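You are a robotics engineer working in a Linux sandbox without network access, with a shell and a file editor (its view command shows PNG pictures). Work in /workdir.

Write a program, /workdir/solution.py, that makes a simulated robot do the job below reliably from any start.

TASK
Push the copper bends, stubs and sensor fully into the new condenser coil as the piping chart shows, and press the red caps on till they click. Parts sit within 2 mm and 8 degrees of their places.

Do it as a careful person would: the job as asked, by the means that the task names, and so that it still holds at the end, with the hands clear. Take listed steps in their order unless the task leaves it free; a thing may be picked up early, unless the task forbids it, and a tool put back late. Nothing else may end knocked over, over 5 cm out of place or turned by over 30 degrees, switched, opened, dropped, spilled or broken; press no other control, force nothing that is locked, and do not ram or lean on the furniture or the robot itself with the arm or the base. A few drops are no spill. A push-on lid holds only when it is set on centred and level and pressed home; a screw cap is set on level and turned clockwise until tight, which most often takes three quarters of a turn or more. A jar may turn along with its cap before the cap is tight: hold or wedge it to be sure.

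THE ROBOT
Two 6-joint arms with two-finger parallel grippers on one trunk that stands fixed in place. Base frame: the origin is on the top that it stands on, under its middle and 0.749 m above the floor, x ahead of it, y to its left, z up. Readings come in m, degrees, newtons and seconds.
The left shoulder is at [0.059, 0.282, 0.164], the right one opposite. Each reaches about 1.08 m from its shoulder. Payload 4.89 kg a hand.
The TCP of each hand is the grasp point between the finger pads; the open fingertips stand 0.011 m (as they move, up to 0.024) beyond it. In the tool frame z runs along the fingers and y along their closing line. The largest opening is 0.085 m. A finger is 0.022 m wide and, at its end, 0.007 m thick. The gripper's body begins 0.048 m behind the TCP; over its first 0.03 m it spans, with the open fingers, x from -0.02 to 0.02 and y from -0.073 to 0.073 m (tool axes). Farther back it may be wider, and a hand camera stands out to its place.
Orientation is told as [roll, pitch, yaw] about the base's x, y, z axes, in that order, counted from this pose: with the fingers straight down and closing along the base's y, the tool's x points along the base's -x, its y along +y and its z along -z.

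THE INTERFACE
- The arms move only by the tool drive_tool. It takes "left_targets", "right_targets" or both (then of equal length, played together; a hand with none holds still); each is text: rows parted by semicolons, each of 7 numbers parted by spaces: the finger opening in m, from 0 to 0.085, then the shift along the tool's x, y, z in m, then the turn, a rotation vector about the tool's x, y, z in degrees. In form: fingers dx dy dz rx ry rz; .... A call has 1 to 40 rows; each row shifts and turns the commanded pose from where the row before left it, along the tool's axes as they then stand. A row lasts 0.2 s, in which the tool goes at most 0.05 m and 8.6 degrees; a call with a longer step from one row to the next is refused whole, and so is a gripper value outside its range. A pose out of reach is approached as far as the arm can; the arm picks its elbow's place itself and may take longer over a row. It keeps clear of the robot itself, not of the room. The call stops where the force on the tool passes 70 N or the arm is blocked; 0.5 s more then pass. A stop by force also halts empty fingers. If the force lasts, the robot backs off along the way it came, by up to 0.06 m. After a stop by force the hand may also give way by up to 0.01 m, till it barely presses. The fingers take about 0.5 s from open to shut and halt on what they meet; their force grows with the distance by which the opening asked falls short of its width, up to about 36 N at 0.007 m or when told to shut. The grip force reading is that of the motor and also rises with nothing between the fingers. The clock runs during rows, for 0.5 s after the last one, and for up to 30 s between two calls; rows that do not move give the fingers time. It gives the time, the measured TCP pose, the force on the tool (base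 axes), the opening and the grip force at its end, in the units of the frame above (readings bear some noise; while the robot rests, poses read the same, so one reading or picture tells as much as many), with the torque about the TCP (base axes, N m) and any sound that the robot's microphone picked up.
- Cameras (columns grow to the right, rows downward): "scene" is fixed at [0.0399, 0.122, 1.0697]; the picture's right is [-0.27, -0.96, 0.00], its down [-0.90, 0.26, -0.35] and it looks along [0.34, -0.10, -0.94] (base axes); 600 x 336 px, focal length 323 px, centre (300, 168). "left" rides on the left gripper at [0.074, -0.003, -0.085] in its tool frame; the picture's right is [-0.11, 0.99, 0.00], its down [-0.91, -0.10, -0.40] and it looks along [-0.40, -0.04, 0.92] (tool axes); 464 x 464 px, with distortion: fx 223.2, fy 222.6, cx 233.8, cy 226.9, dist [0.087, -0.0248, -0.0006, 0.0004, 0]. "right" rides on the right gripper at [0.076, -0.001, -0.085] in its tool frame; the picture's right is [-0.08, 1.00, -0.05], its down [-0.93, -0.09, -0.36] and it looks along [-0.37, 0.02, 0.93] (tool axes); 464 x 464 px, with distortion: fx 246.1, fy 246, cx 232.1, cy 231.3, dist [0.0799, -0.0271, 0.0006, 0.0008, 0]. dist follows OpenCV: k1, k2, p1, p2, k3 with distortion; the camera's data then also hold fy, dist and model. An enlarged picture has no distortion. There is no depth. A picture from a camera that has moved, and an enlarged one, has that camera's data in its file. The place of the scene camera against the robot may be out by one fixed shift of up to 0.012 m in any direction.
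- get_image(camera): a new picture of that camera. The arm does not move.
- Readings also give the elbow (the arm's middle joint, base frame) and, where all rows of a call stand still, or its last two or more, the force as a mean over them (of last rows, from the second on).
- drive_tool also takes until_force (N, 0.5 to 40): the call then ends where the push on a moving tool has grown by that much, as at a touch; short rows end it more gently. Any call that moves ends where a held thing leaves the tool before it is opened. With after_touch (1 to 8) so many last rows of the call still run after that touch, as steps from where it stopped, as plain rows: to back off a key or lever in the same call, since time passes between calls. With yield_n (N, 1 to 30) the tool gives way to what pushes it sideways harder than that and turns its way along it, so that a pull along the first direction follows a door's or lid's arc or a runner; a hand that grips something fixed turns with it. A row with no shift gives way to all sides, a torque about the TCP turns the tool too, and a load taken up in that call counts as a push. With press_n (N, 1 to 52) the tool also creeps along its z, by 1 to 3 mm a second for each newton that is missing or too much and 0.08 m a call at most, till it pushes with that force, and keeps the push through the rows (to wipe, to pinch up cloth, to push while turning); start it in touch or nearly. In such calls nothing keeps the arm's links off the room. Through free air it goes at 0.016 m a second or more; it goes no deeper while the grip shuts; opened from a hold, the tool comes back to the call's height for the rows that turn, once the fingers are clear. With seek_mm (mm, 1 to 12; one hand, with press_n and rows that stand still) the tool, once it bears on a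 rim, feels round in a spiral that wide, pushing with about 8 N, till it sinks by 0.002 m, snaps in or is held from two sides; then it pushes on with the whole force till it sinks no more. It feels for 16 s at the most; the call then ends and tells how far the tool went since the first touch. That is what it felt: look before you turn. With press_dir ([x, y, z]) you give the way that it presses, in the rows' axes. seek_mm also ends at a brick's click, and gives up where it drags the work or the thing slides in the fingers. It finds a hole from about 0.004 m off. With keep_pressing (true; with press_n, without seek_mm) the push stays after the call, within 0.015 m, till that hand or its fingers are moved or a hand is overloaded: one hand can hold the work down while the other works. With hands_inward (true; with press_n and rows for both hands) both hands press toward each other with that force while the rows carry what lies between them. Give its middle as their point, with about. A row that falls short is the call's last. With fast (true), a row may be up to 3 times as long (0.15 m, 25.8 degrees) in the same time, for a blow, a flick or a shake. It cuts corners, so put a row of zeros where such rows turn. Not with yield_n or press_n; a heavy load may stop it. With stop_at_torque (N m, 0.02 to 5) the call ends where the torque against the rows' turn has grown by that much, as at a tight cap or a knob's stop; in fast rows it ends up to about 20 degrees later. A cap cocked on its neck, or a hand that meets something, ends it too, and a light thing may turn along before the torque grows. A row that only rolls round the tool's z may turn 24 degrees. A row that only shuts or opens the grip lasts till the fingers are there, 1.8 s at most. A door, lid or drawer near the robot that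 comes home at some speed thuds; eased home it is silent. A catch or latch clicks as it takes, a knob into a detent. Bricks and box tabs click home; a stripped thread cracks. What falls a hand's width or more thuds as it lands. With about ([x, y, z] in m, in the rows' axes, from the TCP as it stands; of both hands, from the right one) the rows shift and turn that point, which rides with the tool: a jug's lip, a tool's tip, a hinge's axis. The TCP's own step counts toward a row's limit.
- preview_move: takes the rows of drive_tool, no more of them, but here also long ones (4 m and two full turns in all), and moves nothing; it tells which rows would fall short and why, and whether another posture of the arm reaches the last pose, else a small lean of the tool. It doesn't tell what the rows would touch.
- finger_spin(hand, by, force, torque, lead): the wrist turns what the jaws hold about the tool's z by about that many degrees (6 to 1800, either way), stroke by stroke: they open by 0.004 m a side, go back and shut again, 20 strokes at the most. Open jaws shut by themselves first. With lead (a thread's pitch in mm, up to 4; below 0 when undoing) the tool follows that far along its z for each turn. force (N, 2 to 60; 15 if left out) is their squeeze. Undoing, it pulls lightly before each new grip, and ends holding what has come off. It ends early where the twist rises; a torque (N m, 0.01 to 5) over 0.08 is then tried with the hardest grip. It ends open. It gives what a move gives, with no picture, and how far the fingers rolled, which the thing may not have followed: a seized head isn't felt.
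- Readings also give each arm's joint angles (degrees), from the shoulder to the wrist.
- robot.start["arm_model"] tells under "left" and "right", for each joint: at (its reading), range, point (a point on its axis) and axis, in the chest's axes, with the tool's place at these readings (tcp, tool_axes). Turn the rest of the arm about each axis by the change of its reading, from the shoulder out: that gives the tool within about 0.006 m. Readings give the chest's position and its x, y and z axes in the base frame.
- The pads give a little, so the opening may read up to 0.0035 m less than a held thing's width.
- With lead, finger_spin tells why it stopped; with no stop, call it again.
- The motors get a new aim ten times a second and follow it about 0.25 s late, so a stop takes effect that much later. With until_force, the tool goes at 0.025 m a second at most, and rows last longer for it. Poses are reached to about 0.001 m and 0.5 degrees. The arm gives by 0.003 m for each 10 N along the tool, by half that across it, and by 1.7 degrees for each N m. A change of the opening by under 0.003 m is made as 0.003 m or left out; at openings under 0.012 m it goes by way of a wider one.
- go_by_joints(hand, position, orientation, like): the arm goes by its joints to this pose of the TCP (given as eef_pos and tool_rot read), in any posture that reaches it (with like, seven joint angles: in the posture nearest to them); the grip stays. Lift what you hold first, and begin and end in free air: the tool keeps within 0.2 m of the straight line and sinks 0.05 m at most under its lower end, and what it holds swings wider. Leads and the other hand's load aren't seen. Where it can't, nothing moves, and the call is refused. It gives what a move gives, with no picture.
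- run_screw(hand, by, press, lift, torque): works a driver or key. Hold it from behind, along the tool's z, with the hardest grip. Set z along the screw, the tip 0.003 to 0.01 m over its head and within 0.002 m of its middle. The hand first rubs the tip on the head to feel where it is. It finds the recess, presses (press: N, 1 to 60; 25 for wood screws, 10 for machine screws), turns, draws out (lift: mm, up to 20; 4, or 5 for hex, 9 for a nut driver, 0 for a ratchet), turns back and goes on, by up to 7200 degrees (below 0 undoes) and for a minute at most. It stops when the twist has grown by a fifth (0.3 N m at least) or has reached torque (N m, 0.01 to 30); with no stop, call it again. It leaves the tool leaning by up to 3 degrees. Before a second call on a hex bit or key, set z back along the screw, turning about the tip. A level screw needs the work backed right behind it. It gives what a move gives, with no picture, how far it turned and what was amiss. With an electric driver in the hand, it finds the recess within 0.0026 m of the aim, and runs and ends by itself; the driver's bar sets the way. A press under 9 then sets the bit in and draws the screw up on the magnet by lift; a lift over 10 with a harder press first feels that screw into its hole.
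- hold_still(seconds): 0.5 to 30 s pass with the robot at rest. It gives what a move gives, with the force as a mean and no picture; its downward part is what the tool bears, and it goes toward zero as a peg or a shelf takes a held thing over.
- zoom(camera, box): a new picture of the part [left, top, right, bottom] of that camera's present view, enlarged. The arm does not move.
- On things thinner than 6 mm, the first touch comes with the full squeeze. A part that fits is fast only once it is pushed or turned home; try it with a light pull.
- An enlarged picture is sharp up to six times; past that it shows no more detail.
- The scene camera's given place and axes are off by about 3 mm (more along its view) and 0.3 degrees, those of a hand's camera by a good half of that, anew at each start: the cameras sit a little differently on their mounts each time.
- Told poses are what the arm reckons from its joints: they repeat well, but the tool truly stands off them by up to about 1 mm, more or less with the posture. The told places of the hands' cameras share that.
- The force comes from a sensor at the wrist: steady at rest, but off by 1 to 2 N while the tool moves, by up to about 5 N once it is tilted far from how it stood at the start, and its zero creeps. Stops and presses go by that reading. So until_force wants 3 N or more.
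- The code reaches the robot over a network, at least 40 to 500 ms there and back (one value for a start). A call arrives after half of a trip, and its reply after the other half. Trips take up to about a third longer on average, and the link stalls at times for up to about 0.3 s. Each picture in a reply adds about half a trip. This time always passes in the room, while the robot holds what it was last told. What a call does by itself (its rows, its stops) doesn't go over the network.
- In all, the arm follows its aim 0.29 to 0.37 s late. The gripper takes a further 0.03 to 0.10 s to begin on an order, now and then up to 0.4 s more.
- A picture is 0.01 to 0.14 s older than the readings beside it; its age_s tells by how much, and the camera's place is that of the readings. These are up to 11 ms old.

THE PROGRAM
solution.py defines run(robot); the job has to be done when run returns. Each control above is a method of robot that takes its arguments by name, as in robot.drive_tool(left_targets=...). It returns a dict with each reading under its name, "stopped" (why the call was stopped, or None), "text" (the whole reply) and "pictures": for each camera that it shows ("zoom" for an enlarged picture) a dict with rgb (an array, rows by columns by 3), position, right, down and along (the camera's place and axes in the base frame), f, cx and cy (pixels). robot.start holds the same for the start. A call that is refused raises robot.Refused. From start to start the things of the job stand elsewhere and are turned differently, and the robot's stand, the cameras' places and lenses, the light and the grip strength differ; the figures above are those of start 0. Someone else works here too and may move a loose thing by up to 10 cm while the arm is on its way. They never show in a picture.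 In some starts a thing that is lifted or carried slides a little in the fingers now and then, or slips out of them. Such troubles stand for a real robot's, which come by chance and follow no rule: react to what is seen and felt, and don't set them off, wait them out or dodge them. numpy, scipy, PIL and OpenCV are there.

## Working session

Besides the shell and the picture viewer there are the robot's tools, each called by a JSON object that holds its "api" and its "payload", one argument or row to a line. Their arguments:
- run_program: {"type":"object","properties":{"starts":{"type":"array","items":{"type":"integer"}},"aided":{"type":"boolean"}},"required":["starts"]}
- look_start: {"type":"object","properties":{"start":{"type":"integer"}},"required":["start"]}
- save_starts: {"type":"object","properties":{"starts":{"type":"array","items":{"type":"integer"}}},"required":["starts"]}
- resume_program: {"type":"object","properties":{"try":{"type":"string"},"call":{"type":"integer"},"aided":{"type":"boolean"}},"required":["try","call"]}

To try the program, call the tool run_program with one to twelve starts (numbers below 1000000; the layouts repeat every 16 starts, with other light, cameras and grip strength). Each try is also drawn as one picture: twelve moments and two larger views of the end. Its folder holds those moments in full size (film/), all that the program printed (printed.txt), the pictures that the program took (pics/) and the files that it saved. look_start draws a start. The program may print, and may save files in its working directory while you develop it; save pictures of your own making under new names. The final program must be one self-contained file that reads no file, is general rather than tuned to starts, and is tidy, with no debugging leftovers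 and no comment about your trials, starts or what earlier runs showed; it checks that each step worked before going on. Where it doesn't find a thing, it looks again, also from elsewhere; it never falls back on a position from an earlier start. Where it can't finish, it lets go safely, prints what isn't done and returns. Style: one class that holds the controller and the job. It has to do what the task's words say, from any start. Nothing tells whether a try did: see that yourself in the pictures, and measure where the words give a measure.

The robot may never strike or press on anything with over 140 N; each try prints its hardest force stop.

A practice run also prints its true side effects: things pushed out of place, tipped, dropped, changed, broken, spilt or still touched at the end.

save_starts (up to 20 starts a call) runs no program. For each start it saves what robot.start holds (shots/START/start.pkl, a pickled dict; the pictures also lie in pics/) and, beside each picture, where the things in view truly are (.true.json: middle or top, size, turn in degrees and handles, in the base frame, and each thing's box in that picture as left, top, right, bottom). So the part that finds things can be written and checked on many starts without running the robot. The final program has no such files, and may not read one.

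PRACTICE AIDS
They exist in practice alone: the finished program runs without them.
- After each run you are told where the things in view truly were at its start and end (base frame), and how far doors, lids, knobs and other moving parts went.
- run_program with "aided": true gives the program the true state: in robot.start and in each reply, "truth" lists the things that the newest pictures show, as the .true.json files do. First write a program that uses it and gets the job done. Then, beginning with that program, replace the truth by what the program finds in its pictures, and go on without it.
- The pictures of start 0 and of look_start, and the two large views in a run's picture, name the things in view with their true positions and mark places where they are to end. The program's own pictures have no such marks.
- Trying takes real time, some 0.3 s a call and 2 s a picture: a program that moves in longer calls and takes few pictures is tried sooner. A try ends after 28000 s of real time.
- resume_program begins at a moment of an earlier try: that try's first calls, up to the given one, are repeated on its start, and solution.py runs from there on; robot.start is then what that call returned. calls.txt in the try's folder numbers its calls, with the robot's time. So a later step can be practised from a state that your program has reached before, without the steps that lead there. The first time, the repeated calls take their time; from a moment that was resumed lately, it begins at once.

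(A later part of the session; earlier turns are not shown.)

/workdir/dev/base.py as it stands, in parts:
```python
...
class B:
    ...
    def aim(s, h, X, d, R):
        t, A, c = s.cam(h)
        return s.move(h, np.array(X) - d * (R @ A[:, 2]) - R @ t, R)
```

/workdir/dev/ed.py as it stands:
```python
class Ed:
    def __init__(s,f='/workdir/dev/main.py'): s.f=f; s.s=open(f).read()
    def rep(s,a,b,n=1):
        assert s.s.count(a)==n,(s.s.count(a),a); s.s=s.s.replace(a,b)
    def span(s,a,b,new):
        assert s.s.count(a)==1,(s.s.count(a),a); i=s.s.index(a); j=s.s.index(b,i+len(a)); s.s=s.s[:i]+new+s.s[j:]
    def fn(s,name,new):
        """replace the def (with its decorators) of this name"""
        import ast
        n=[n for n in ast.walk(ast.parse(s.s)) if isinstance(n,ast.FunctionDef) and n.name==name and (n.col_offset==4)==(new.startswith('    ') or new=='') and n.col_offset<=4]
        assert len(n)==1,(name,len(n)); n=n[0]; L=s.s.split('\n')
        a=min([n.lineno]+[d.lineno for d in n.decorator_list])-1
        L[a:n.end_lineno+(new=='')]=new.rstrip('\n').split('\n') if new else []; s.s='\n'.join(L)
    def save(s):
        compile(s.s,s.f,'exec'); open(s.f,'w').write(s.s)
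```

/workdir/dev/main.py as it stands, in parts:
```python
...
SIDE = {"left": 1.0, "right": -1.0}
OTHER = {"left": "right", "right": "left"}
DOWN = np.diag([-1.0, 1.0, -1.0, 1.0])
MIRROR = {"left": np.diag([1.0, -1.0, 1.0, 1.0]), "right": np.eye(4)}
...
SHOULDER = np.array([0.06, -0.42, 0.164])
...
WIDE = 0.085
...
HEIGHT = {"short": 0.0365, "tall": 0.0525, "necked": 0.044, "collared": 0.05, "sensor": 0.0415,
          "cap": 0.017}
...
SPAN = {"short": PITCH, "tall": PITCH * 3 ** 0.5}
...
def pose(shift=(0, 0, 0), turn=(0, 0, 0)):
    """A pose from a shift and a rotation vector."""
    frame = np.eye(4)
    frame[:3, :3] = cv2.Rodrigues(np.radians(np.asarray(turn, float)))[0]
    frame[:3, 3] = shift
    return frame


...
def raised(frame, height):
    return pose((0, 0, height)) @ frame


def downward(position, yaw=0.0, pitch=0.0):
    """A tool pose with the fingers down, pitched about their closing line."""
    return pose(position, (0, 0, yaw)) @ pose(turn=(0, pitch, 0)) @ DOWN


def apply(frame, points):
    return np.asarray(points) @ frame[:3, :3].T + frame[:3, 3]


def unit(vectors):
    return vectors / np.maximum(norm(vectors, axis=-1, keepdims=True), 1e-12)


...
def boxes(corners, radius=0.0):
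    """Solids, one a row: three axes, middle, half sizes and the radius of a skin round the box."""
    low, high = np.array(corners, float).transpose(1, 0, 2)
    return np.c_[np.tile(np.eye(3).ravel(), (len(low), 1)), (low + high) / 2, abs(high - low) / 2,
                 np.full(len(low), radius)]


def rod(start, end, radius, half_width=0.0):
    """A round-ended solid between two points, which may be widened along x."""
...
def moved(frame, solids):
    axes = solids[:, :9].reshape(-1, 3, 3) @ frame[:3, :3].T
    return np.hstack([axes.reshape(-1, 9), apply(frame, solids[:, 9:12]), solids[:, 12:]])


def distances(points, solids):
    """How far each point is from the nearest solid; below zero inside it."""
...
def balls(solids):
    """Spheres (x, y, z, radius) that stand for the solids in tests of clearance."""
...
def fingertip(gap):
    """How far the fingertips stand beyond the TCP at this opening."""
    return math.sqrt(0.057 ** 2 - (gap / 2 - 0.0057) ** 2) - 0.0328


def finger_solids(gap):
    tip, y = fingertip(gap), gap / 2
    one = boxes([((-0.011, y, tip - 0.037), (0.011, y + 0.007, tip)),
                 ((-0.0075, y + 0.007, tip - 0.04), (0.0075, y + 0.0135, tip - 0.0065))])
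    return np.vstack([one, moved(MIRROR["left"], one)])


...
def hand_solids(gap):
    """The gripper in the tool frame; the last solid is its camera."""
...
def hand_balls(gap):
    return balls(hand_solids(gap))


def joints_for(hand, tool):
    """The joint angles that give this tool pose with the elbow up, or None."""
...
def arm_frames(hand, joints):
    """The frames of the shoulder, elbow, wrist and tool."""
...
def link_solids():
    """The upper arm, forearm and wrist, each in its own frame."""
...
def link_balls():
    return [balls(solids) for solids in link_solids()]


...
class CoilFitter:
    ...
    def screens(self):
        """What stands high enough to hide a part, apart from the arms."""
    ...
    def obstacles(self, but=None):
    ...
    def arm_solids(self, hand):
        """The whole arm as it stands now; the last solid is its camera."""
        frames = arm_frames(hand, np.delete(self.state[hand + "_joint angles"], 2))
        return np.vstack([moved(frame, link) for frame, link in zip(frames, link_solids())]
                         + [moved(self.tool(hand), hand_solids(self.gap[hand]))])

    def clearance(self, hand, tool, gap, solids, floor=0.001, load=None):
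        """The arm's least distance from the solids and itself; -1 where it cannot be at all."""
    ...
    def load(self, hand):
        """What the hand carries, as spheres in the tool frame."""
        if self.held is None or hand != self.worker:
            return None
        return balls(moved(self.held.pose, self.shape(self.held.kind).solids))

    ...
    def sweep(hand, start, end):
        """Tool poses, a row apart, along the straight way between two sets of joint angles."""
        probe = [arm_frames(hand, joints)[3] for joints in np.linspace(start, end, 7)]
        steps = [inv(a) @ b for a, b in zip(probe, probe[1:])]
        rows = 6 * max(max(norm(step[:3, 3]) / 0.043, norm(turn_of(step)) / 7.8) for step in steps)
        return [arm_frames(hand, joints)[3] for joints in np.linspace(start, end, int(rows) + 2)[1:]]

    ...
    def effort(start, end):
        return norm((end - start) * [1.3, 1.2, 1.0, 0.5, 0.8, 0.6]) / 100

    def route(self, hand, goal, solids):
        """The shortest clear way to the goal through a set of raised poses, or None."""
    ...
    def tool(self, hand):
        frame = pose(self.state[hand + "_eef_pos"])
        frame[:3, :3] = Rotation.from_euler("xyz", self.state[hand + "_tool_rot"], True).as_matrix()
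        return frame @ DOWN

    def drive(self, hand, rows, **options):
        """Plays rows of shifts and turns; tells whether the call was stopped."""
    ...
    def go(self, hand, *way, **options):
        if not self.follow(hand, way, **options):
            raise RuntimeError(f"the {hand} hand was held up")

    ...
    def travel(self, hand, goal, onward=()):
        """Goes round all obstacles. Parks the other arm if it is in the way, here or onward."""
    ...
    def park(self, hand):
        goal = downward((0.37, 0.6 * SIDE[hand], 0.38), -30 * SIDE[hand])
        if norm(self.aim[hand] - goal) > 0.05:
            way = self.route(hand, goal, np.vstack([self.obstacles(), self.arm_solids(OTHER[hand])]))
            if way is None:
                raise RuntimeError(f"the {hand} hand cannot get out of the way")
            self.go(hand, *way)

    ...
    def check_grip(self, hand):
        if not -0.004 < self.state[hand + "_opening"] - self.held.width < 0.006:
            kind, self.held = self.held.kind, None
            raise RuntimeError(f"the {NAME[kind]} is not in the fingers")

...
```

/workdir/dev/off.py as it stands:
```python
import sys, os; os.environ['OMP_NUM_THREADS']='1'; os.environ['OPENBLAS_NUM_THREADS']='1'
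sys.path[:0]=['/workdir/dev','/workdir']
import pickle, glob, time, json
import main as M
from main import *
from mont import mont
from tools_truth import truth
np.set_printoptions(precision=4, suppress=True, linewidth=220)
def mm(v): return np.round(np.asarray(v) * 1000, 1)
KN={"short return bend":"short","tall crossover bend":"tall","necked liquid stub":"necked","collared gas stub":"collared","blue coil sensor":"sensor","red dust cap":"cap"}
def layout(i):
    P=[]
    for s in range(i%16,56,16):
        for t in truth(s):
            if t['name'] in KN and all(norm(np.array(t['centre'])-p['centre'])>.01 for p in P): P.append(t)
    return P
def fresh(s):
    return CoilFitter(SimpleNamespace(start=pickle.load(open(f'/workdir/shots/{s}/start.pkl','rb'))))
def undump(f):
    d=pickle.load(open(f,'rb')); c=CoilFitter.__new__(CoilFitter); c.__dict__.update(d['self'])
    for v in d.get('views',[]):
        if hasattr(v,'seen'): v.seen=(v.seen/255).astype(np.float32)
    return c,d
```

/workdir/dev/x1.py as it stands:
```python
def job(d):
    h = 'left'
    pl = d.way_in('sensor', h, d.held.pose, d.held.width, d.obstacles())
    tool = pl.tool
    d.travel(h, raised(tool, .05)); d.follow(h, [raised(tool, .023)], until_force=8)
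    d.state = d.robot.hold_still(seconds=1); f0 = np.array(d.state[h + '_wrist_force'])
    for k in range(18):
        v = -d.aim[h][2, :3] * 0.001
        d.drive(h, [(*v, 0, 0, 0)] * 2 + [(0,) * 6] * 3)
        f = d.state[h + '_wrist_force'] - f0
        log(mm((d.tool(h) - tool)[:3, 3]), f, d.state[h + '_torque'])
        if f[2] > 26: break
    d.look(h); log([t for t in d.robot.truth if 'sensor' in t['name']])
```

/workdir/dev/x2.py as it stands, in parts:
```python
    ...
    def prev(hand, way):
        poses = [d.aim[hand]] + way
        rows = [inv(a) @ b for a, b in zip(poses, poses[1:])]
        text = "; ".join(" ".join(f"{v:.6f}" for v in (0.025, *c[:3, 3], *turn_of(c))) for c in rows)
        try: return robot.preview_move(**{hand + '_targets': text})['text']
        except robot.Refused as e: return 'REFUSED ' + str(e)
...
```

```bash
cd /workdir/dev && python t2.py 2>&1 | head -2 | cut -c1-1500; cat ../tools_truth.py; cat ../mont.py; cat ../shots/0/pics/*scene.true.json | head -c 1500
```

```text
Counter({'every row is in reach': 518, "the arm would meet the robot's body": 102, 'the arm would meet the other arm': 40})
{('fore', 'base'): 27.1, ('fore', 'sh'): 33.1, ('fore', 'mast'): 75.7, ('w1', 'base'): 28.4, ('w1', 'sh'): 33.1, ('w1', 'up'): 27.4, ('w1', 'foot'): 61.7, ('w1', 'mast'): 4.5, ('w1', 'other'): -1.7, ('w2', 'base'): 68.7, ('w2', 'sh'): 18.5, ('w2', 'up'): 5.9, ('w2', 'foot'): 53.4, ('w2', 'mast'): -1.5, ('w2', 'other'): -9.5, ('body', 'base'): 59.0, ('body', 'sh'): 30.9, ('body', 'up'): 41.5, ('body', 'fore'): 40.1, ('body', 'foot'): 19.4, ('body', 'mast'): -7.8, ('body', 'other'): -8.3, ('cam', 'base'): 19.1, ('cam', 'sh'): -3.9, ('cam', 'up'): 13.4, ('cam', 'fore'): 10.5, ('cam', 'foot'): -7.3, ('cam', 'mast'): 5.8, ('cam', 'other'):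 -11.0, ('box', 'base'): 31.6, ('box', 'sh'): 10.8, ('box', 'up'): 22.7, ('box', 'fore'): 34.2, ('box', 'foot'): 2.1, ('box', 'mast'): 32.7, ('box', 'other'): 2.9, ('fing', 'base'): 21.1, ('fing', 'sh'): 24.8, ('fing', 'up'): 30.8, ('fing', 'fore'): 60.6, ('fing', 'foot'): 1.5, ('fing', 'mast'): 33.8, ('fing', 'other'): 1.2} max elbow 159.48537018462636
import json
def truth(i):
    T={}
    for c in ('scene','left','right'):
        for t in json.load(open(f'/workdir/shots/{i}/pics/000_{c}.true.json'))['things']:
            t.pop('box',None)
            T[json.dumps(t)]=t
    return [T[k] for k in sorted(T)]
import sys, cv2, numpy as np
def mont(out, ims, cols, scale=1.0, labels=None):
    ims=[cv2.resize(i,None,fx=scale,fy=scale,interpolation=cv2.INTER_CUBIC if scale>1 else cv2.INTER_AREA) for i in ims]
    h=max(i.shape[0] for i in ims); w=max(i.shape[1] for i in ims)
    rows=(len(ims)+cols-1)//cols
    M=np.zeros((rows*h,cols*w,3),np.uint8)
    for k,i in enumerate(ims):
        if i.ndim==2: i=np.dstack([i]*3)
        M[k//cols*h:k//cols*h+i.shape[0],k%cols*w:k%cols*w+i.shape[1]]=i
        if labels: cv2.putText(M,labels[k],(k%cols*w+3,k//cols*h+14),0,0.45,(0,255,255),1)
    cv2.imwrite(out,M)
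if __name__=='__main__':
    fs=sys.argv[4:]
    mont(sys.argv[1],[cv2.imread(f) for f in fs],int(sys.argv[2]),float(sys.argv[3]),[f.replace('runs/','').replace('/pics','')[-32:-4] for f in fs])
{"time_s": 0.0, "things": [{"name": "short return bend", "centre": [0.48, 0.374, 0.01], "size": [0.046, 0.012, 0.038], "yaw": -121.0, "tilt": 0, "foot_top_z": [-0.009, 0.029], "box": [187, 175, 201, 183]}, {"name": "short return bend", "centre": [0.541, 0.283, 0.01], "size": [0.046, 0.012, 0.038], "yaw": 82.0, "tilt": 0, "foot_top_z": [-0.009, 0.029], "box": [210, 153, 224, 160]}, {"name": "short return bend", "centre": [0.413, 0.41, 0.01], "size": [0.046, 0.012, 0.038], "yaw": 75.0, "tilt": 0, "foot_top_z": [-0.009, 0.029], "box": [179, 197, 194, 203]}, {"name": "short return bend", "centre": [0.439, -0.16, 0.01], "size": [0.046, 0.012, 0.038], "yaw": -117.0, "tilt": 0, "foot_top_z": [-0.009, 0.029], "box": [338, 147, 351, 155]}, {"name": "short return bend", "centre": [0.436, -0.428, 0.01], "size": [0.046, 0.012, 0.038], "yaw": -75.0, "tilt": 0, "foot_top_z": [-0.009, 0.029], "box": [409, 129, 420, 138]}, {"name": "short return bend", "centre": [0.197, -0.427, 0.01], "size": [0.046, 0.012, 0.038], "yaw": 73.0, "tilt": 0, "foot_top_z": [-0.009, 0.029], "box": [434, 191, 448, 197]}, {"name": "short return bend", "centre": [0.482, -0.335, 0.01], "size": [0.046, 0.012, 0.038], "yaw": 116.0, "tilt": 0, "foot_top_z": [-0.009, 0.029], "box": [381, 124, 391, 134]}, {"name": "tall crossover bend", "centre": [0.374, 0.302, 0.026], "size": [0.069, 0.012, 0.054], "yaw": -93.0, "tilt": 0, "foot_top_z": [-0.001, 0.053], "box": [208, 196, 230, 206]}, {"name": "collared gas stub", "centre"
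```

```bash
cd /workdir && for d in runs/012_* runs/010_start0; do grep -H -n -B3 -A1 -E "left the tool|thud" $d/log.txt | grep -v -e "  fit" | cut -c6-215 | head -12; done; sed -n 216,221p runs/012_start8/calls.txt | cut -c1-200
```

```text
012_start1/log.txt-54-HANDLE short [212.7 260.2  20.5] call 123 t 229.7 cpu 14
012_start1/log.txt-55-  held 15 q 0.91 foot moved [194.9 260.4 -44.5] [-136.8   82.6   37.9] short at [402.3  94.9 100.2] tilt 165.4
012_start1/log.txt-56-  pick left w 11.6 cost -0.6 tooltilt 1 room 7.2 q [ 10. -35. 159. 124.  91. -52.] call 127
012_start1/log.txt:57:   NOTE call 128 t 239.6 ['heard: thud']
012_start1/log.txt-58-   NOTE call 131 t 250.6 ["left hand out of reach, approached as far as the arm can: row 2 (row 2: the arm would meet the robot's body; short by 0.006 m and 0.0 degrees)"]

012_start1/log.txt-309-  pick left w 11.0 cost 0.7 tooltilt 14 room 20.4 q [ 50.  10. 133. 153. 101.  48.] call 713
012_start1/log.txt-310-  picked 11.2 t 1349.9
012_start1/log.txt:311:   STOP call 720 stopped in row 4 (left hand): the held thing left the tool; the commanded pose is now the measured one
012_start1/log.txt-312-SETBACK the left hand was held up call 720 t 1351.3 ['handle', 'handle', 'measure_held', 'travel', 'go']
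012_start5/log.txt-220-  pick right w 12.1 cost -1.4 tooltilt 0 room 35.8 q [-58. -28. 155. 126.  90. -57.] call 505
012_start5/log.txt-221-  picked 12.5 t 943.4
012_start5/log.txt:222:   STOP call 514 stopped in row 4 (right hand): the held thing left the tool; the commanded pose is now the measured one
012_start5/log.txt:223:   NOTE call 514 t 949.1 ['heard: thud']
012_start5/log.txt-224-SETBACK the right hand was held up call 514 t 949.1 ['handle', 'handle', 'measure_held', 'travel', 'go']

012_start5/log.txt-379-HANDLE cap [ 260.  -313.8   16.9] call 832 t 1552.2 cpu 87
012_start5/log.txt-380-SETBACK the left hand has no clear way call 832 t 1552.2 ['handle', 'handle', 'examine', 'travel']
012_start5/log.txt-381-SETBACK there is no room to set the cap down call 832 t 1552.2 ['recover', 'put_aside']
012_start5/log.txt:382:   NOTE call 833 t 1560.3 ['heard: thud']
012_start5/log.txt-383-survey 120 call 857 cpu 2.8
012_start7/log.txt-207-HANDLE necked [455.7  70.4  19.2] call 481 t 832.8 cpu 41
012_start7/log.txt-209-  pick left w 6.1 cost -0.3 tooltilt 1 room 10.5 q [ 27.  18. 117. 135.  91.  26.] call 485
012_start7/log.txt:210:   STOP call 491 stopped in row 5 (left hand): the held thing left the tool; the commanded pose is now the measured one
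012_start7/log.txt-211-SETBACK the left hand was held up call 491 t 848.1 ['handle', 'handle', 'pick', 'pick', 'go']
012_start8/log.txt-82-  pick right w 12.1 cost -1.2 tooltilt 0 room 19.5 q [-42. -20. 155. 135.  90.  -7.] call 214
012_start8/log.txt-83-  picked 12.3 t 429.5
012_start8/log.txt:84:   STOP call 220 stopped in row 12 (right hand): the held thing left the tool; the commanded pose is now the measured one
012_start8/log.txt:85:   NOTE call 220 t 432.6 ['heard: thud']
012_start8/log.txt-86-SETBACK the right hand was held up call 220 t 432.6 ['handle', 'handle', 'measure_held', 'travel', 'go']

012_start8/log.txt-328-  pick right w 11.5 cost -1.3 tooltilt 1 room 67.2 q [-22.  13. 124. 138.  90. -24.] call 747
012_start8/log.txt-329-  picked 11.7 t 1399.8
012_start8/log.txt:330:   STOP call 756 stopped in row 9 (right hand): the held thing left the tool; the commanded pose is now the measured one
012_start8/log.txt:331:   NOTE call 756 t 1406.0 ['heard: thud']
012_start8/log.txt-332-SETBACK the right hand was held up call 756 t 1406.0 ['handle', 'handle', 'measure_held', 'travel', 'go']
010_start0/log.txt-553-   NOTE call 575 t 1049.9 ['stops so far: 1, the hardest at 70 N']
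010_start0/log.txt-554-   NOTE call 576 t 1051.5 ['stops so far: 1, the hardest at 70 N']
010_start0/log.txt-555-SETBACK the sensor is not in the fingers call 576 t 1051.5 ['handle', 'handle', 'pick', 'pick', 'check_grip']
010_start0/log.txt:556:   STOP call 577 stopped in row 3 (left hand): the held thing left the tool; the commanded pose is now the measured one
010_start0/log.txt-557-   NOTE call 577 t 1052.7 ['stops so far: 1, the hardest at 70 N']
216 422.8 s zoom
217 426.2 s drive_tool
218 427.7 s drive_tool
219 429.5 s drive_tool
220 432.6 s drive_tool
221 435.7 s drive_tool
```

```bash
cd /workdir && for d in runs/012_* runs/010_start0; do grep -H "  held" $d/log.txt | python3 -c "
import sys,re
for l in sys.stdin:
    m=re.search(r'foot moved \[([^\]]*)\] \[([^\]]*)\]',l); a=[float(x) for x in m.group(1).split()]; b=[float(x) for x in m.group(2).split()]
    if (abs(a[0])>2 or abs(b[1])>3) and 'start4' not in l: print(l[5:170].strip())
" | head -4; done
```

```text
012_start1/log.txt:  held 15 q 0.91 foot moved [194.9 260.4 -44.5] [-136.8   82.6   37.9] short at [402.3  94.9 100.2] tilt 165.4
012_start1/log.txt:  held 18 q 0.96 foot moved [210.1 120.7 -45.8] [-52.3 141.9  14.6] short at [468.4 -83.7 134.4] tilt 179.7
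012_start1/log.txt:  held 27 q 0.77 foot moved [-2.1  0.4  2. ] [-0.4 -6.2  0.4] short at [443.4  16.2 207.8] tilt 6.3 ERR [-0.6  0.2 -4.2] truetilt 3 dyaw -0.3
012_start1/log.txt:  held 31 q 0.83 foot moved [-1.7 -1.2 -1. ] [ 1.6 -4.1  1. ] short at [450.2 -62.6 209.7] tilt 4.7 ERR [ 0.2  0.4 -1.3] truetilt 4 dyaw -1.0
012_start12/log.txt:  held 23 q 0.80 foot moved [ 0.3 -0.6  0.7] [0.9 3.6 0.3] short at [ 422.7 -113.1  202. ] tilt 26.2 ERR [ 0.7 -1.1 -2. ] truetilt 29 dyaw 0.3
012_start2/log.txt:  held 18 q 0.28 foot moved [-3.8  0.3 -2.1] [-0.6 -8.4  0.4] short at [443.4   7.8 227.8] tilt 8.4 ERR [ 0.4 -0.2  0.8] truetilt 1 dyaw -0.4
012_start2/log.txt:  held 24 q 0.85 foot moved [ 2.9 -0.8  5.3] [ 1.8 11.8 -0.3] short at [434.2  13.6 202.1] tilt 3.6 ERR [ 0.2  0.6 -5.9] truetilt 4 dyaw -0.6
012_start2/log.txt:  held 36 q 0.80 foot moved [-2.4  0.6  1.1] [-0.6 -4.7 -0.7] short at [442.4 -67.8 205. ] tilt 4.7 ERR [ 0.4  0.2 -2. ] truetilt 1 dyaw 0.4
012_start2/log.txt:  held 40 q 0.81 foot moved [-1.8  0.2  0.3] [-0.2 -3.7 -0.7] short at [441.8 -68.2 206.1] tilt 3.2 ERR [-0.2 -0.2 -1.9] truetilt 0 dyaw 0.3
012_start5/log.txt:  held 11 q 0.90 foot moved [ 1.6  0.3 -1.9] [-0.4  3.6  0.1] short at [397.2 -63.  211.7] tilt 3.3 ERR [ 0.2 -0.  -0.3] truetilt 3 dyaw 0.1
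012_start5/log.txt:  held 15 q 0.87 foot moved [-0.9 -0.7 -1.1] [ 1.2 -3.1  0.3] short at [ 394.4 -142.3  211.8] tilt 3.4 ERR [ 0.4 -1.3 -1.2] truetilt 4 dyaw -0.3
012_start5/log.txt:  held 109 q 0.59 foot moved [4.5 0.1 2.9] [ 0.1 -6.7 -0. ] cap at [391.5 -58.4 214.2] tilt 51.5 ERR [-2.5  1.6  0.2] truetilt 45
012_start5/log.txt:  held 111 q 0.57 foot moved [ 0.7  0.1 -0.5] [-0.1  5.2 -0.1] cap at [390.5 -67.1 215.4] tilt 46.3 ERR [-2.5 -2.1  0.4] truetilt 46
012_start6/log.txt:  held 15 q 0.69 foot moved [ 0.6 -0.1  0.2] [0.1 3.9 0.2] short at [412.1 -10.1 203.5] tilt 4.0 ERR [ 0.1 -0.1 -0.5] truetilt 3 dyaw 0.4
012_start8/log.txt:  held 17 q 0.81 foot moved [-0.2  0.3  1.8] [-0.3  3.8  0.6] short at [ 427.6 -106.4  207. ] tilt 3.7 ERR [ 0.6  0.6 -3. ] truetilt 0 dyaw -0.6
012_start8/log.txt:  held 24 q 0.79 foot moved [-2.5  0.1  1.5] [ 0.1 -6.5  0.2] short at [ 426.6 -105.9  207.6] tilt 6.8 ERR [-0.4  0.1 -4.4] truetilt 4 dyaw -0.5
012_start8/log.txt:  held 69 q 0.95 foot moved [ 1.8  0.2 -2.6] [ 0.   3.2 -0.1] tall at [ 426.5 -105.7  201.7] tilt 3.0 ERR [-0.5  0.3 -1.3] truetilt 3 dyaw -0.3
012_start8/log.txt:  held 91 q 0.16 foot moved [-7.9  0.  -5. ] [ -0.  -24.5  -0. ] sensor at [ 425.5 -105.4  209.7] tilt 24.6 ERR [-1.5  0.6  2.7] truetilt 0
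010_start0/log.txt:  held 39 q 0.73 foot moved [-3.7 -0.5 -1.9] [ 0.8 -7.5  0.2] sensor at [408.2  25.6 201.6] tilt 22.7 ERR [ 0.2 -0.4  0.6] truetilt 22
010_start0/log.txt:  held 40 q 0.70 foot moved [ 2.1  0.4 -1.4] [-0.6  2.6 -0.2] sensor at [406.6  25.7 203.5] tilt 19.7 ERR [-0.4 -0.3  1.5] truetilt 19
```

```bash
cd /workdir/dev && cat > t6.py <<'EOF'
from off import *
for s,call in ((1,720),(5,514),(7,491),(8,220),(8,756)):
    for f in sorted(glob.glob(f'../runs/012_start{s}/*_setback.pkl')):
        c,d=undump(f)
        if d['call']==call:
            print(s,call,c.held.kind if c.held else None,'tool',mm(c.tool(c.worker)[:3,3]),'coil frame',mm((inv(c.work)@c.tool(c.worker))[:3,3])); break
EOF
python t6.py; cd ..; for s in 1 5 7 8; do echo == $s; grep -n -E "truetilt (8|9)[0-9]|left the tool" runs/012_start$s/log.txt | awk '{k=$0; gsub(/^[0-9]+: */,"",k); print}' | cut -c1-150 | grep -E "fit|left the" | awk '!seen[int($9/10) $7]++' | head; done
```

```text
1 720 sensor tool [286.8  16.7 212.1] coil frame [-71.   53.5 213.2]
5 514 collared tool [ 392.9 -142.7  240.3] coil frame [ 84.1 -40.6 240.4]
7 491 necked tool [453.2  70.3 113. ] coil frame [101.1 170.4 115. ]
8 220 short tool [ 438.8 -166.6  227.1] coil frame [101.2 -99.9 228.6]
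8 756 sensor tool [ 426.  -106.5  238.8] coil frame [ 85.  -40.6 240.3]
== 1
201:  fit 49 2 q 0.94 short at [455.6 396.4   5.9] tilt 91.3 ERR [-1.4  1.4 -0.1] truetilt 90 dyaw -0.4
311:   STOP call 720 stopped in row 4 (left hand): the held thing left the tool; the commanded pose is now the measured one
331:  fit 91 2 q 0.88 sensor at [293.2   6.3   5.9] tilt 89.6 ERR [-0.8 -0.7  0.9] truetilt 90
== 5
100:  fit 22 2 q 0.95 short at [ 221.3 -145.4    5.6] tilt 91.3 ERR [-0.7 -0.4 -0.4] truetilt 90 dyaw 0.2
222:   STOP call 514 stopped in row 4 (right hand): the held thing left the tool; the commanded pose is now the measured one
261:  fit 75 2 q 0.94 collared at [ 416.8 -149.5    7.7] tilt 86.7 ERR [-0.2 -0.5 -0.3] truetilt 86
== 7
90:  fit 22 2 q 0.88 short at [ 409.1 -197.1    3.8] tilt 89.3 ERR [ 0.1 -1.1 -0.2] truetilt 90 dyaw 0.3
210:   STOP call 491 stopped in row 5 (left hand): the held thing left the tool; the commanded pose is now the measured one
== 8
84:   STOP call 220 stopped in row 12 (right hand): the held thing left the tool; the commanded pose is now the measured one
256:  fit 76 2 q 0.86 collared at [ 445.2 -258.9    6.3] tilt 86.8 ERR [ 0.2 -0.9 -0.7] truetilt 86
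```

```bash
cd /workdir && sed -n 1,8p runs/012_start1/log.txt | cut -c1-170; sed -n 28,52p runs/012_start1/log.txt | cut -c1-170; echo; grep -n -B12 -m2 "INSERT FAILED" runs/012_start2/log.txt | cut -c1-170
```

```text
coil [ 0.362  -0.0326  0.0918  4.6977  0.962 ] [-0.   0.  -0.1] [-0.0011  0.0026  0.0675] None
coil [ 0.3621 -0.0318  0.0915  4.8464  0.9635] [ 0.2 -1.  -0.6] [-0.2109  0.0674 -0.0292] None
  feel [0.  0.3 9.5] [0.3, -0.1, 0.7]
coil [ 0.3621 -0.0318  0.0909  4.852   0.9636] [ 0.2 -1.2 -0.1] [-0.2077  0.0632 -0.0269] 0.09088571608492266
coil [ 0.362  -0.0307  0.088   4.8212  0.963 ] [-0.4 -3.  -1.9] [-0.1785 -0.0595 -0.1247] None
  feel [ 0.7  0.3 12.4] [-0.5, 0.6, 1.1]
coil [ 0.362  -0.0307  0.0904  4.8178  0.9628] [-0.3 -1.9 -3.9] [-0.1858 -0.0654 -0.1155] 0.09038571608492266
chart [0.1958 0.0519 0.    ] True
    S 0.36 cap at [288.7 448.8  11.6] tilt 90.0
HANDLE short [313.2 388.8  16.5] call 71 t 110.3 cpu 11
  fit 8 2 q 0.95 short at [312.5 387.6  17.3] tilt 0.6 ERR [-0.5  0.6 -0.7] truetilt 0 dyaw -0.5
  pick left w 11.6 cost -1.1 tooltilt 1 room 24.8 q [-24. -24. 156. 133.  91.   9.] call 75
  picked 11.7 t 138.8
  held 9 q 0.86 foot moved [-0.8  0.5  3.9] [-0.4 -0.7 -0.3] short at [444.1  17.1 205.9] tilt 0.7 ERR [-0.9  1.1 -6.1] truetilt 1 dyaw -0.4
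  insert front 1-back 1 tooltilt 1 room 17.9 call 86
  feel [ 0.1  0.4 -4.3] [-1.9, 1.5, 5.9]
  INSERT FAILED
  held 10 q 0.85 foot moved [-0.2  0.   0. ] [ 0.  -0.  -0.1] short at [442.7  16.8 205.4] tilt 0.8 ERR [-0.3  0.8 -5.6] truetilt 0 dyaw -0.3
  insert front 1-back 1 tooltilt 1 room 17.9 call 94
  feel [ 0.1 -0.1 -4.2] [-1.0, 0.8, 6.4]
  INSERT FAILED
  held 11 q 0.86 foot moved [ 0.  -0.3  0. ] [0.2 0.  0. ] short at [443.9  16.2 204.9] tilt 0.7 ERR [-0.1  0.2 -6.1] truetilt 1 dyaw -0.2
  insert front 1-back 1 tooltilt 1 room 18.0 call 102
  feel [-0.1 -0.3 -4. ] [-0.8, 1.1, 5.2]
  INSERT FAILED
  SETDOWN [ 491.7 -140.2   -1.1] upright call 106
  feel [-0.1  0.6  0.9] [-0.3, 0.8, 0.0]
HANDLE short [616.4 345.5  16.5] call 111 t 203.7 cpu 12
  fit 12 2 q 0.95 short at [616.4 343.9  16.8] tilt 1.2 ERR [-1.6  0.9 -1.2] truetilt 0 dyaw 0.3
  pick left w 11.6 cost 1.8 tooltilt 31 room 1.3 q [  6.  25. 121. 163. 117.  56.] call 115
  picked 11.7 t 224.4
SETBACK the left hand has no clear way call 122 t 228.1 ['handle', 'handle', 'measure_held', 'travel']
  SETDOWN [ 659.5 -226.4   -1.1] upright call 123

24-    S 0.62 sensor at [ 239.2 -215.9   16.6] tilt 0.0
25-    S 0.62 cap at [ 251.2 -309.9    8.5] tilt 0.0 ERR [-0.8 -0.9  3.5] truetilt 0
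26-    S 0.57 tall at [ 413.1 -334.9   30. ] tilt 0.0 ERR [-0.9  0.1  0. ] truetilt 0 dyaw -3.0
27-    S 0.53 cap at [232.4 440.1   5. ] tilt 90.0
28-    S 0.51 sensor at [355.6 526.9   9.8] tilt 90.0
29-HANDLE short [361.6 353.2  14.1] call 71 t 116.5 cpu 11
30-  fit 8 2 q 0.96 short at [360.6 353.7  14. ] tilt 0.2 ERR [-0.4 -0.3 -1. ] truetilt 0 dyaw 0.7
31-  pick left w 11.8 cost -1.1 tooltilt 0 room 5.3 q [-13. -11. 150. 139.  90. -25.] call 75
32-  picked 11.9 t 143.0
33-  held 9 q 0.86 foot moved [-0.3  1.   5.2] [-0.7 -0.1  0.3] short at [437.1  12.7 201.6] tilt 0.9 ERR [-0.9  0.7 -5.4] truetilt 0 dyaw -0.5
34-  insert front 1-back 1 tooltilt 1 room 19.2 call 86
35-  feel [ 0.4  0.1 -5.3] [-1.0, 3.8, 3.7]
36:  INSERT FAILED
37-  held 10 q 0.85 foot moved [ 0.1 -0.   0.2] [ 0.  -0.1 -0. ] short at [437.2  12.  201.7] tilt 1.0 ERR [-0.8  0.  -5.3] truetilt 1 dyaw -0.4
38-  insert front 1-back 1 tooltilt 1 room 19.4 call 94
39-  feel [ 0.3 -0.  -5.3] [-0.9, 4.2, 4.4]
40:  INSERT FAILED
```

```bash
cd /workdir/dev && cat > t7.py <<'EOF'
from off import *
import re, collections
c=fresh(0); S=[]
def sp(fr,b,sol): return (distances(apply(fr,b[:,:3]),sol)-b[:,3]).min()
def feats(h,tool):
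    q=joints_for(h,tool); sh,el,wr,_=arm_frames(h,q); L=link_solids(); H=hand_solids(WIDE)
    base=c.screens()[3:5][[h=='right',h=='left']]
    hb=hand_balls(WIDE)
    return [sp(tool,hb,base),sp(tool,hb,moved(sh,L[0][:1])),sp(tool,hb,moved(sh,L[0][1:])),sp(tool,hb,moved(el,L[1])),sp(tool,balls(H[-3:-2]),moved(el,L[1])),sp(wr,link_balls()[2],moved(sh,L[0])),(158-q[2])*.005,q[4]/1000,q[3]/1000]
for f in sorted(glob.glob('../runs/013_*/prev.pkl')):
    out,st=pickle.load(open(f,'rb')); c.state=st
    for h,w,t in out:
        if 'other arm' in t: continue
        m=re.search(r'short by ([\d.]+)',t)
        S.append(feats(h,w[-1])+[float(m.group(1)) if m else 0])
S=np.array(S); bad=S[:,-1]>0
for th in ([20,20,20,20,52,0,0],[20,5,15,20,52,0,0],[15,0,15,20,50,0,0],[10,0,15,20,0,0,0],[15,15,15,15,0,0,0],[20,20,20,20,0,0,0]):
    ok=(S[:,:7]*1000>th).all(1); print(th,'missed',(ok&bad).sum(),'of',bad.sum(),'needless',(~ok&~bad).sum(),'of',(~bad).sum())
ok=(S[:,:7]*1000>[5,0,15,15,0,0,0]).all(1); print(mm(S[ok&bad]))
print(mm(S[~bad][np.argsort(S[~bad,4])[:8]]))
EOF
python t7.py
```

```text
[20, 20, 20, 20, 52, 0, 0] missed 5 of 102 needless 158 of 518
[20, 5, 15, 20, 52, 0, 0] missed 13 of 102 needless 132 of 518
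[15, 0, 15, 20, 50, 0, 0] missed 16 of 102 needless 125 of 518
[10, 0, 15, 20, 0, 0, 0] missed 17 of 102 needless 81 of 518
[15, 15, 15, 15, 0, 0, 0] missed 9 of 102 needless 92 of 518
[20, 20, 20, 20, 0, 0, 0] missed 6 of 102 needless 110 of 518
[[ 44.3   8.6  23.9  64.7  64.7  35.5   9.8  98.1  99.3  15. ]
 [119.8 141.  154.4  32.6  53.8 131.   99.9 118.9 106.5  61. ]
 [ 33.   15.5  29.7  64.1  64.1  85.3  51.8 100.   93.2   4. ]
 [ 27.6  23.7  32.1  60.   60.   25.8   4.2 112.2 108.2   8. ]
 [ 43.7   9.3  16.7  64.2  64.2  34.2   9.   99.8 100.2  10. ]
 [ 59.5   5.7  16.   64.3  64.3  24.7   1.2  80.5 100.9  15. ]
 [ 10.   10.7  22.8  40.8  59.2  31.3   7.5 113.  103.8  22. ]
 [ 27.6   8.8  35.   62.1  62.1  68.1  37.4 106.3  97.2  12. ]
 [ 79.6  10.3  16.3  61.4  61.4  34.3   8.8  71.1  99.6  28. ]
 [ 64.9   2.1  16.9  61.9  61.9  51.8  21.   72.9  90.7  28. ]
 [ 31.7  60.6  71.1  58.   58.   60.6  33.4 114.4 106.1  17. ]
 [ 24.4  56.3  66.   56.7  56.7  54.8  28.5 115.7 106.5   6. ]
 [  5.8  33.5  51.4  48.   50.   43.4  18.4 123.1 105.6  43. ]
 [ 27.3  40.4  48.7  59.7  59.7  67.5  37.1 112.5  97.8  19. ]
 [ 19.4  31.3  45.2  39.9  56.1  71.8  40.4 116.4  95.9  12. ]
 [  8.3  29.9  52.8  44.8  48.   42.   17.2 125.4 105.9  21. ]
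 [ 23.3  63.9  82.3  44.2  47.6  24.4   6.5 125.8 122.9  16. ]
 [ 21.6   9.8  18.5  60.3  60.3  33.9   9.1 111.9 101.5  26. ]
 [ 18.5  27.7  56.5  38.9  55.8  56.3  28.9 116.7 103.4  11. ]
 [ 30.7   7.4  21.2  64.   64.   44.3  16.6 100.4  97.1   7. ]
 [ 14.6  44.7  74.5  18.8  49.1  25.8   7.  124.1 119.5  13. ]]
[[ 93.1 103.4 139.1  26.5  40.1  18.6   5.1 134.7 150.    0. ]
 [ 73.   87.2 121.9  18.5  40.8  20.1   5.7 133.8 140.2   0. ]
 [100.3 111.3 141.1  15.5  41.3  57.1  35.4 133.2 131.4   0. ]
 [ 51.7  65.3 100.1  34.2  41.5  21.6   5.4 133.  129.3   0. ]
 [ 80.8  95.5 125.7  13.6  41.7  43.5  23.9 132.7 131.3   0. ]
 [ 90.9 103.  132.5  13.3  41.8  56.6  34.6 132.6 128.2   0. ]
 [ 63.   90.7 120.7  12.9  42.   16.7   3.1 132.4 142.    0. ]
 [ 84.  106.9 134.6  34.3  42.1  38.7  20.7 132.2 138.1   0. ]]
```

```bash
cd /workdir/dev && cat > t7.py <<'EOF'
from off import *
import re, collections
from scipy.optimize import differential_evolution
c=fresh(0); S=[]; Y=[]
ZS=np.arange(0.02,-0.1,-0.01)
def feats(h,tool):
    q=joints_for(h,tool); sh,el,wr,_=arm_frames(h,q); L=link_solids(); H=hand_solids(WIDE)
    base=c.screens()[3:5][[h=='right',h=='left']]
    P=apply(tool,np.vstack([np.c_[0*ZS,0*ZS,ZS],[(0.082,0,-0.099),(0.066,0,-0.107),(0.075,0,-0.085)]]))
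    return np.array([distances(P,s) for s in (base,moved(sh,L[0][:1]),moved(sh,L[0][1:]),moved(el,L[1]))]),q[2]
for f in sorted(glob.glob('../runs/013_*/prev.pkl')):
    out,st=pickle.load(open(f,'rb')); c.state=st
    for h,w,t in out:
        if 'other arm' in t: continue
        m=re.search(r'short by ([\d.]+)',t); F,e=feats(h,w[-1])
        if e<158: S.append(F); Y.append(float(m.group(1)) if m else 0)
S=np.array(S)*1000; Y=np.array(Y); bad=Y>0
res=[]
for iz in range(len(ZS)):
  for ic in (-3,-2,-1):
    for r in range(30,90,2):
      for rc in range(20,70,2):
        ok=(S[:,:3,iz:len(ZS)].min((1,2))>r)&(S[:,:,ic].min(1)>rc)
        res.append((5*(ok&bad).sum()+(~ok&~bad).sum(),(ok&bad).sum(),(~ok&~bad).sum(),round(ZS[iz],3),ic,r,rc))
res.sort(); print(bad.sum(),(~bad).sum()); print(np.array(res[:8]))
EOF
python t7.py
```

```text
44 472
[[27.    3.   12.   -0.02 -3.   72.   32.  ]
 [28.    3.   13.   -0.03 -3.   76.   32.  ]
 [29.    2.   19.   -0.02 -1.   72.   38.  ]
 [29.    3.   14.   -0.02 -3.   74.   32.  ]
 [29.    3.   14.   -0.01 -3.   70.   32.  ]
 [29.    4.    9.   -0.02 -3.   70.   32.  ]
 [30.    2.   20.   -0.03 -1.   76.   38.  ]
 [30.    2.   20.   -0.01 -1.   68.   38.  ]]
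```

```bash
cd /workdir/dev && cat > t6.py <<'EOF'
from off import *
for d_ in sorted(sum((glob.glob(f'../runs/{a}') for a in sys.argv[1:]),[])):
    s=int(d_.split('start')[1]); L=layout(s); seen=[]; first={}
    for f in sorted(glob.glob(d_+'/*.pkl')):
        c,d=undump(f)
        for t in d['truth']:
            p=np.array(t['centre'])
            if t['name'] in KN:
                w=apply(inv(c.work),p)
                if w[2]<.07 and all(norm((p-l['centre'])[:2])>.008 for l in L+seen if l['name']==t['name']):
                    seen.append(t); print(s,f[-16:],d['call'],KN[t['name']],mm(p),t['tilt'],'coilframe',np.round(mm(w)))
            else:
                q=first.setdefault(t['name'],[p])
                if all(norm(x-p)>.008 for x in q): q.append(p); print(s,f[-16:],'OTHER',t['name'],q)
EOF
time python t6.py '012_start[1256789]' 012_start12 010_start0 | cut -c1-140 | head -70
```

```text
Traceback (most recent call last):
  File "/workdir/dev/t6.py", line 11, in <module>
    seen.append(t); print(s,f[-16:],d['call'],KN[t['name']],mm(p),t['tilt'],'coilframe',np.round(mm(w)))
                                    ~^^^^^^^^
KeyError: 'call'

real	0m0.345s
user	0m0.247s
sys	0m0.075s
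```

```bash
cd /workdir/dev && sed -i "s/d\['call'\]/d.get('call',0)/; s/c,d=undump(f)/c,d=undump(f)\n        if d.get('call',0)<76: L=L+[t for t in d['truth'] if t['name'] in KN]/" t6.py; time python t6.py '012_start[1256789]' 012_start12 | cut -c1-140 | head -70
```

```text
1 art1/012_fit.pkl 115 short [ 492. -141.   18.] 0 coilframe [ 120. -121.   19.]
1 /016_setback.pkl 131 short [457. 395.   6.] 90 coilframe [130. 416.   7.]
1 art1/022_fit.pkl 175 short [211.  96.  18.] 0 coilframe [-140.  139.   19.]
1 art1/084_fit.pkl 726 sensor [294.   7.   5.] 90 coilframe [-65.  43.   6.]
2 art2/020_fit.pkl 196 short [210.  80.  15.] 0 coilframe [-139.  119.   19.]
2 art2/047_fit.pkl 492 tall [210.  81.  23.] 0 coilframe [-139.  120.   27.]
2 art2/110_fit.pkl 1126 cap [222. 346.   5.] 0 coilframe [-114.  384.    9.]
2 art2/122_fit.pkl 1189 cap [ 224. -199.    5.] 0 coilframe [-139. -160.    9.]
5 art5/062_fit.pkl 520 collared [ 417. -149.    8.] 86 coilframe [108. -46.   8.]
5 5/120_survey.pkl 857 cap [446.  75.   9.] 180 coilframe [127. 179.   9.]
7 art7/055_fit.pkl 433 tall [578. 172.  24.] 0 coilframe [219. 280.  26.]
8 art8/023_fit.pkl 225 short [ 366. -279.    8.] 101 coilframe [  35. -216.   10.]
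8 art8/023_fit.pkl 225 collared [ 445. -258.    7.] 86 coilframe [ 112. -191.    8.]
8 rt8/077_held.pkl 577 necked [ 479. -227.   21.] 0 coilframe [ 145. -158.   22.]
8 art8/087_fit.pkl 671 sensor [ 541. -473.   20.] 0 coilframe [ 220. -400.   22.]
8 8/102_survey.pkl 782 sensor [ 426. -106.   20.] 0 coilframe [ 85. -40.  22.]
real	0m1.943s
user	0m0.767s
sys	0m0.937s
```

```bash
cd /workdir/dev && cp main.py main_v2.py && cat > p1.py <<'EOF'
from ed import Ed
e=Ed()
e.rep('''WIDE = 0.085
''','''WIDE = 0.085
ARM_YIELD = 0.00035  # metres for each newton
# The robot refuses to come closer to itself than this.
ELBOW_LIMIT, ARMS_APART = 158, 0.036
HAND_GUARD = np.array([[0, 0, -0.02, 0.073], [0, 0, -0.06, 0.073], [0.082, 0, -0.099, 0.034]])
''')
e.span('# Grips: turns about','COLOUR =','''# Where a part can be pinched: the point between the pads, the turns that take y to the closing
# line, the width there and a cost.
FACES, ENDS = [(0, 0, 0), (0, 0, 180)], [(90, 0, 0), (-90, 0, 0)]
LEGS, ALL_ROUND = [(0, 0, 90), (0, 0, 270)], [(0, 0, turn) for turn in range(0, 360, 15)]
PINCHES = {
    "short": [((0, 0, 0.0305), FACES, 0.012, 0), ((0, 0, 0.013), LEGS, 0.043, 2),
              ((0.0155, 0, 0.009), LEGS, 0.012, 4), ((-0.0155, 0, 0.009), LEGS, 0.012, 4)],
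    "tall": [((0, 0, 0.0475), FACES, 0.012, 0), ((0, 0, 0.027), LEGS, 0.0657, 2),
             ((0.0268, 0, 0.02), LEGS, 0.012, 4), ((-0.0268, 0, 0.02), LEGS, 0.012, 4)],
    "necked": [((0, 0, 0.039), ALL_ROUND, 0.0063, 0), ((0, 0, 0.02), ALL_ROUND, 0.012, 2),
               ((0, 0, 0.022), ENDS, 0.044, 3)],
    "collared": [((0, 0, 0.046), ALL_ROUND, 0.012, 0), ((0, 0, 0.017), ALL_ROUND, 0.012, 2),
                 ((0, 0, 0.025), ENDS, 0.05, 3)],
    "sensor": [((0, 0, 0.034), ALL_ROUND, 0.0114, 0), ((0, 0, 0.0207), ENDS, 0.0415, 3)],
    "cap": [((0, 0, 0.011), ALL_ROUND, 0.018, 0), ((0, 0, 0.0085), ENDS, 0.017, 3)],
}
# Where that point lies on the pads: beside their middle, behind their edge, and a cost.
ON_PAD = [(0, 0.007, 0), (0, 0.0045, 0.4), (-0.006, 0.007, 0.7), (0.006, 0.007, 0.7),
          (-0.0075, 0.003, 1.2), (0.0075, 0.003, 1.2)]
''')
e.rep('''STAGES = (("short",), ("tall",), ("necked", "collared"), ("sensor",), ("cap",))''',
'''# What is left over of the parts that go into the coil gets a second turn before the caps.
STAGES = (("short",), ("tall",), ("necked", "collared"), ("sensor",)) * 2 + (("cap",),)''')
e.rep('''def crossed(eye''','''def spacing(frame, spheres, solids):
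    """The least distance from spheres (x, y, z, radius) that ride on a frame to the solids."""
    return (distances(apply(frame, spheres[:, :3]), solids) - spheres[:, 3]).min()


def crossed(eye''')
e.rep('''def distances(points''','''def padded(solids, margin):
    return np.c_[solids[:, :15], solids[:, 15] + margin]


def distances(points''')
e.rep('"""Spheres (x, y, z, radius) that stand','"""Spheres that stand')
e.rep('''@lru_cache(None)
def shape(kind''','''def parking(hand):
    return downward((0.37, 0.6 * SIDE[hand], 0.38), -30 * SIDE[hand])


@lru_cache(None)
def parked_arm(hand):
    """The room that an upper arm takes up even when it is parked."""
    shoulder = arm_frames(hand, joints_for(hand, parking(hand)))[0]
    return padded(moved(shoulder, link_solids()[0]), ARMS_APART)


@lru_cache(None)
def arm_base(hand):
    return moved(MIRROR[hand], rod(SHOULDER * [1, 1, 0], SHOULDER, 0.068))


@lru_cache(None)
def shape(kind''')
e.rep('''    return SimpleNamespace(rings=rings, pieces=pieces, skin=np.vstack(skin).reshape(-1, 3), solids=solids,
                           middle=np.array([0, 0, HEIGHT[kind] * scale / 2]))
''','''    return SimpleNamespace(rings=rings, pieces=pieces, skin=np.vstack(skin).reshape(-1, 3), solids=solids,
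                           middle=np.array([0, 0, HEIGHT[kind] * scale / 2]))


@lru_cache(None)
def holds(kind, scale):
    """The ways to hold a part: cost, the tool's pose in the part's frame, and width."""
    found, skin = [], shape(kind, scale).skin
    for point, turns, width, cost in PINCHES[kind]:
        point, width = np.multiply(point, scale), width * scale
        jaws = np.vstack([finger_solids(width + spare) for spare in (0.001, JAW_SPARE)])
        for pitch, (aside, depth, extra) in itertools.product(range(-165, 181, 15), ON_PAD):
            jaw = downward((0, 0, 0), 0, pitch) @ pose((aside, 0, depth - fingertip(width)))
            for turn in turns:
                tool = pose(point, turn) @ jaw
                if kind in SPAN or turn == turns[0]:
                    fits = distances(apply(inv(tool), skin), jaws).min() > 0
                if fits:
                    found.append((cost + extra + 3 * math.acos(np.clip(-tool[2, 2], -1, 1)), tool, width))
    return found
''')
e.rep('''WIDE = 0.085
''','''WIDE, JAW_SPARE = 0.085, 0.011
''')
e.rep('''        solids += [rod((0.06, y, 0.0), (0.06, y, 0.17), 0.068) for y in (-0.42, 0.42)]
''','''        solids += [arm_base(hand) for hand in SIDE]
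''')
e.fn('clearance','''    def clearance(self, hand, tool, gap, solids, floor=0.001, load=None):
        """The arm's least distance from the solids and the robot; -1 where it cannot be at all."""
        spheres = hand_balls(gap) if load is None else np.vstack([hand_balls(gap), load])
        lowest = (apply(tool, spheres[:, :3])[:, 2] - spheres[:, 3]).min() - self.work[2, 3]
        joints = joints_for(hand, tool) if lowest > floor else None
        if joints is None:
            return -1.0
        shoulder, elbow, wrist, _ = arm_frames(hand, joints)
        upper_arm = np.vstack([arm_base(hand), moved(shoulder, link_solids()[0])])
        forearm = padded(moved(elbow, link_solids()[1]), 0.007)
        bench = boxes([((-1, -2, -1), (2, 2, self.work[2, 3]))])
        solids = np.vstack([solids, parked_arm(OTHER[hand])])
        return min(spacing(tool, spheres, np.vstack([solids, forearm])),
                   spacing(elbow, link_balls()[1], solids),
                   spacing(wrist, link_balls()[2], np.vstack([solids, upper_arm, bench])),
                   3 * spacing(tool, HAND_GUARD, upper_arm), 0.015 * (ELBOW_LIMIT - joints[2]))
''')
e.fn('route','''    def route(self, hand, goal, detours=0):
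        """The shortest clear way to the goal through raised poses and random detours, or None."""
        solids = np.vstack([self.obstacles(), padded(self.arm_solids(OTHER[hand]), ARMS_APART)])
        start, gap, load = self.aim[hand], self.gap[hand], self.load(hand)
        ends = [(end, self.clearance(hand, end, gap, solids, -1, load)) for end in (start, goal)]
        if joints_for(hand, start) is None or ends[1][1] <= 0:
            return None

        def clear(tool):
            need = min(room - 0.2 * abs(room) + 0.12 * norm(tool[:3, 3] - end[:3, 3]) for end, room in ends)
            return self.clearance(hand, tool, gap, solids, 0.02, load) > min(need, 0.025)

        stops = [raised(end, height) for end in (start, goal) for height in (0.06, 0.13, 0.22)]
        stops += [pose(np.array([x, y * SIDE[hand], 0.36]) - end[:3, 3]) @ end
                  for x, y in ((0.38, 0.2), (0.4, 0.5)) for end in (start, goal, DOWN)]
        stops += [pose(self.random.normal((0, 0, 0.05), 0.06)) @ end @ pose(turn=self.random.normal(0, 12, 3))
                  for end in (start, goal) * detours]
        nodes = [joints_for(hand, tool) for tool in [start, goal] + list(filter(clear, stops))]
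        ways, queue = {}, [(0.0, 0.0, 0, 0)]
        while queue and 1 not in ways:
            _, cost, node, before = heapq.heappop(queue)
            if node in ways:
                continue
            leg = self.sweep(hand, nodes[before], nodes[node]) if node else []
            if all(map(clear, leg)):
                ways[node] = ways.get(before, []) + leg
                for after, joints in enumerate(nodes):
                    total = cost + self.effort(nodes[node], joints) + 0.03
                    heapq.heappush(queue, (total + self.effort(joints, nodes[1]), total, after, node))
        return ways.get(1)
''')
e.fn('travel','''    def travel(self, hand, goal, onward=()):
        """Goes round all obstacles. Parks the other arm if it is in the way, here or onward."""
        other, way = padded(self.arm_solids(OTHER[hand]), ARMS_APART), None
        if all(self.clearance(hand, tool, self.gap[hand], other, -1) > 0 for tool in onward):
            way = self.route(hand, goal)
        if way is None:
            self.park(OTHER[hand])
            way = self.route(hand, goal) or self.route(hand, goal, 25)
        if way is None:
            raise RuntimeError(f"the {hand} hand has no clear way")
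        self.go(hand, *way)
''')
e.fn('park','''    def park(self, hand):
        """Takes the arm out of the work, if there is a way."""
        if norm(self.aim[hand] - parking(hand)) > 0.05:
            way = self.route(hand, parking(hand)) or self.route(hand, parking(hand), 25)
            if way is not None:
                self.go(hand, *way)
''')
e.rep('''        self.clicked |= "snap" in heard or "click" in heard
''','''        self.clicked |= "snap" in heard or "click" in heard
        if self.held is not None and self.gap[self.worker] == 0:
            self.check_grip()
''')
e.fn('press','''    def force(self, hand):
        return self.state[hand + "_wrist_force"][2]

    def press(self, hand, force):
        """Bears down until the wrist reads this force, aiming inwards as far as the arm yields outwards."""
        inwards = unit((apply(MIRROR[hand], SHOULDER) - self.aim[hand][:3, 3]) * [1, 1, 0])
        way = (0.18 * inwards - [0, 0, 1]) @ self.aim[hand][:3, :3]
        for _ in range(7):
            missing = force - self.force(hand)
            shift = ARM_YIELD * min(missing, max(self.force(hand), 12)) * way
            count = int(norm(shift) / 0.002) + 1
            if missing < 2 or self.drive(hand, [(*shift / count, 0, 0, 0)] * count + [np.zeros(6)] * 2):
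                break
        self.aim[hand] = self.tool(hand)
        return self.aim[hand][2, 3]
''')
e.save()
EOF
python p1.py; grep -n "mean" ../runs/009_start0/printed.txt ../runs/008_start0/printed.txt ../runs/006_start0/printed.txt 2>/dev/null | head -5; grep -rn "mean" e*.py x1.py u.py base.py | grep -v "\.mean" | head
```

```text
(no output)
```

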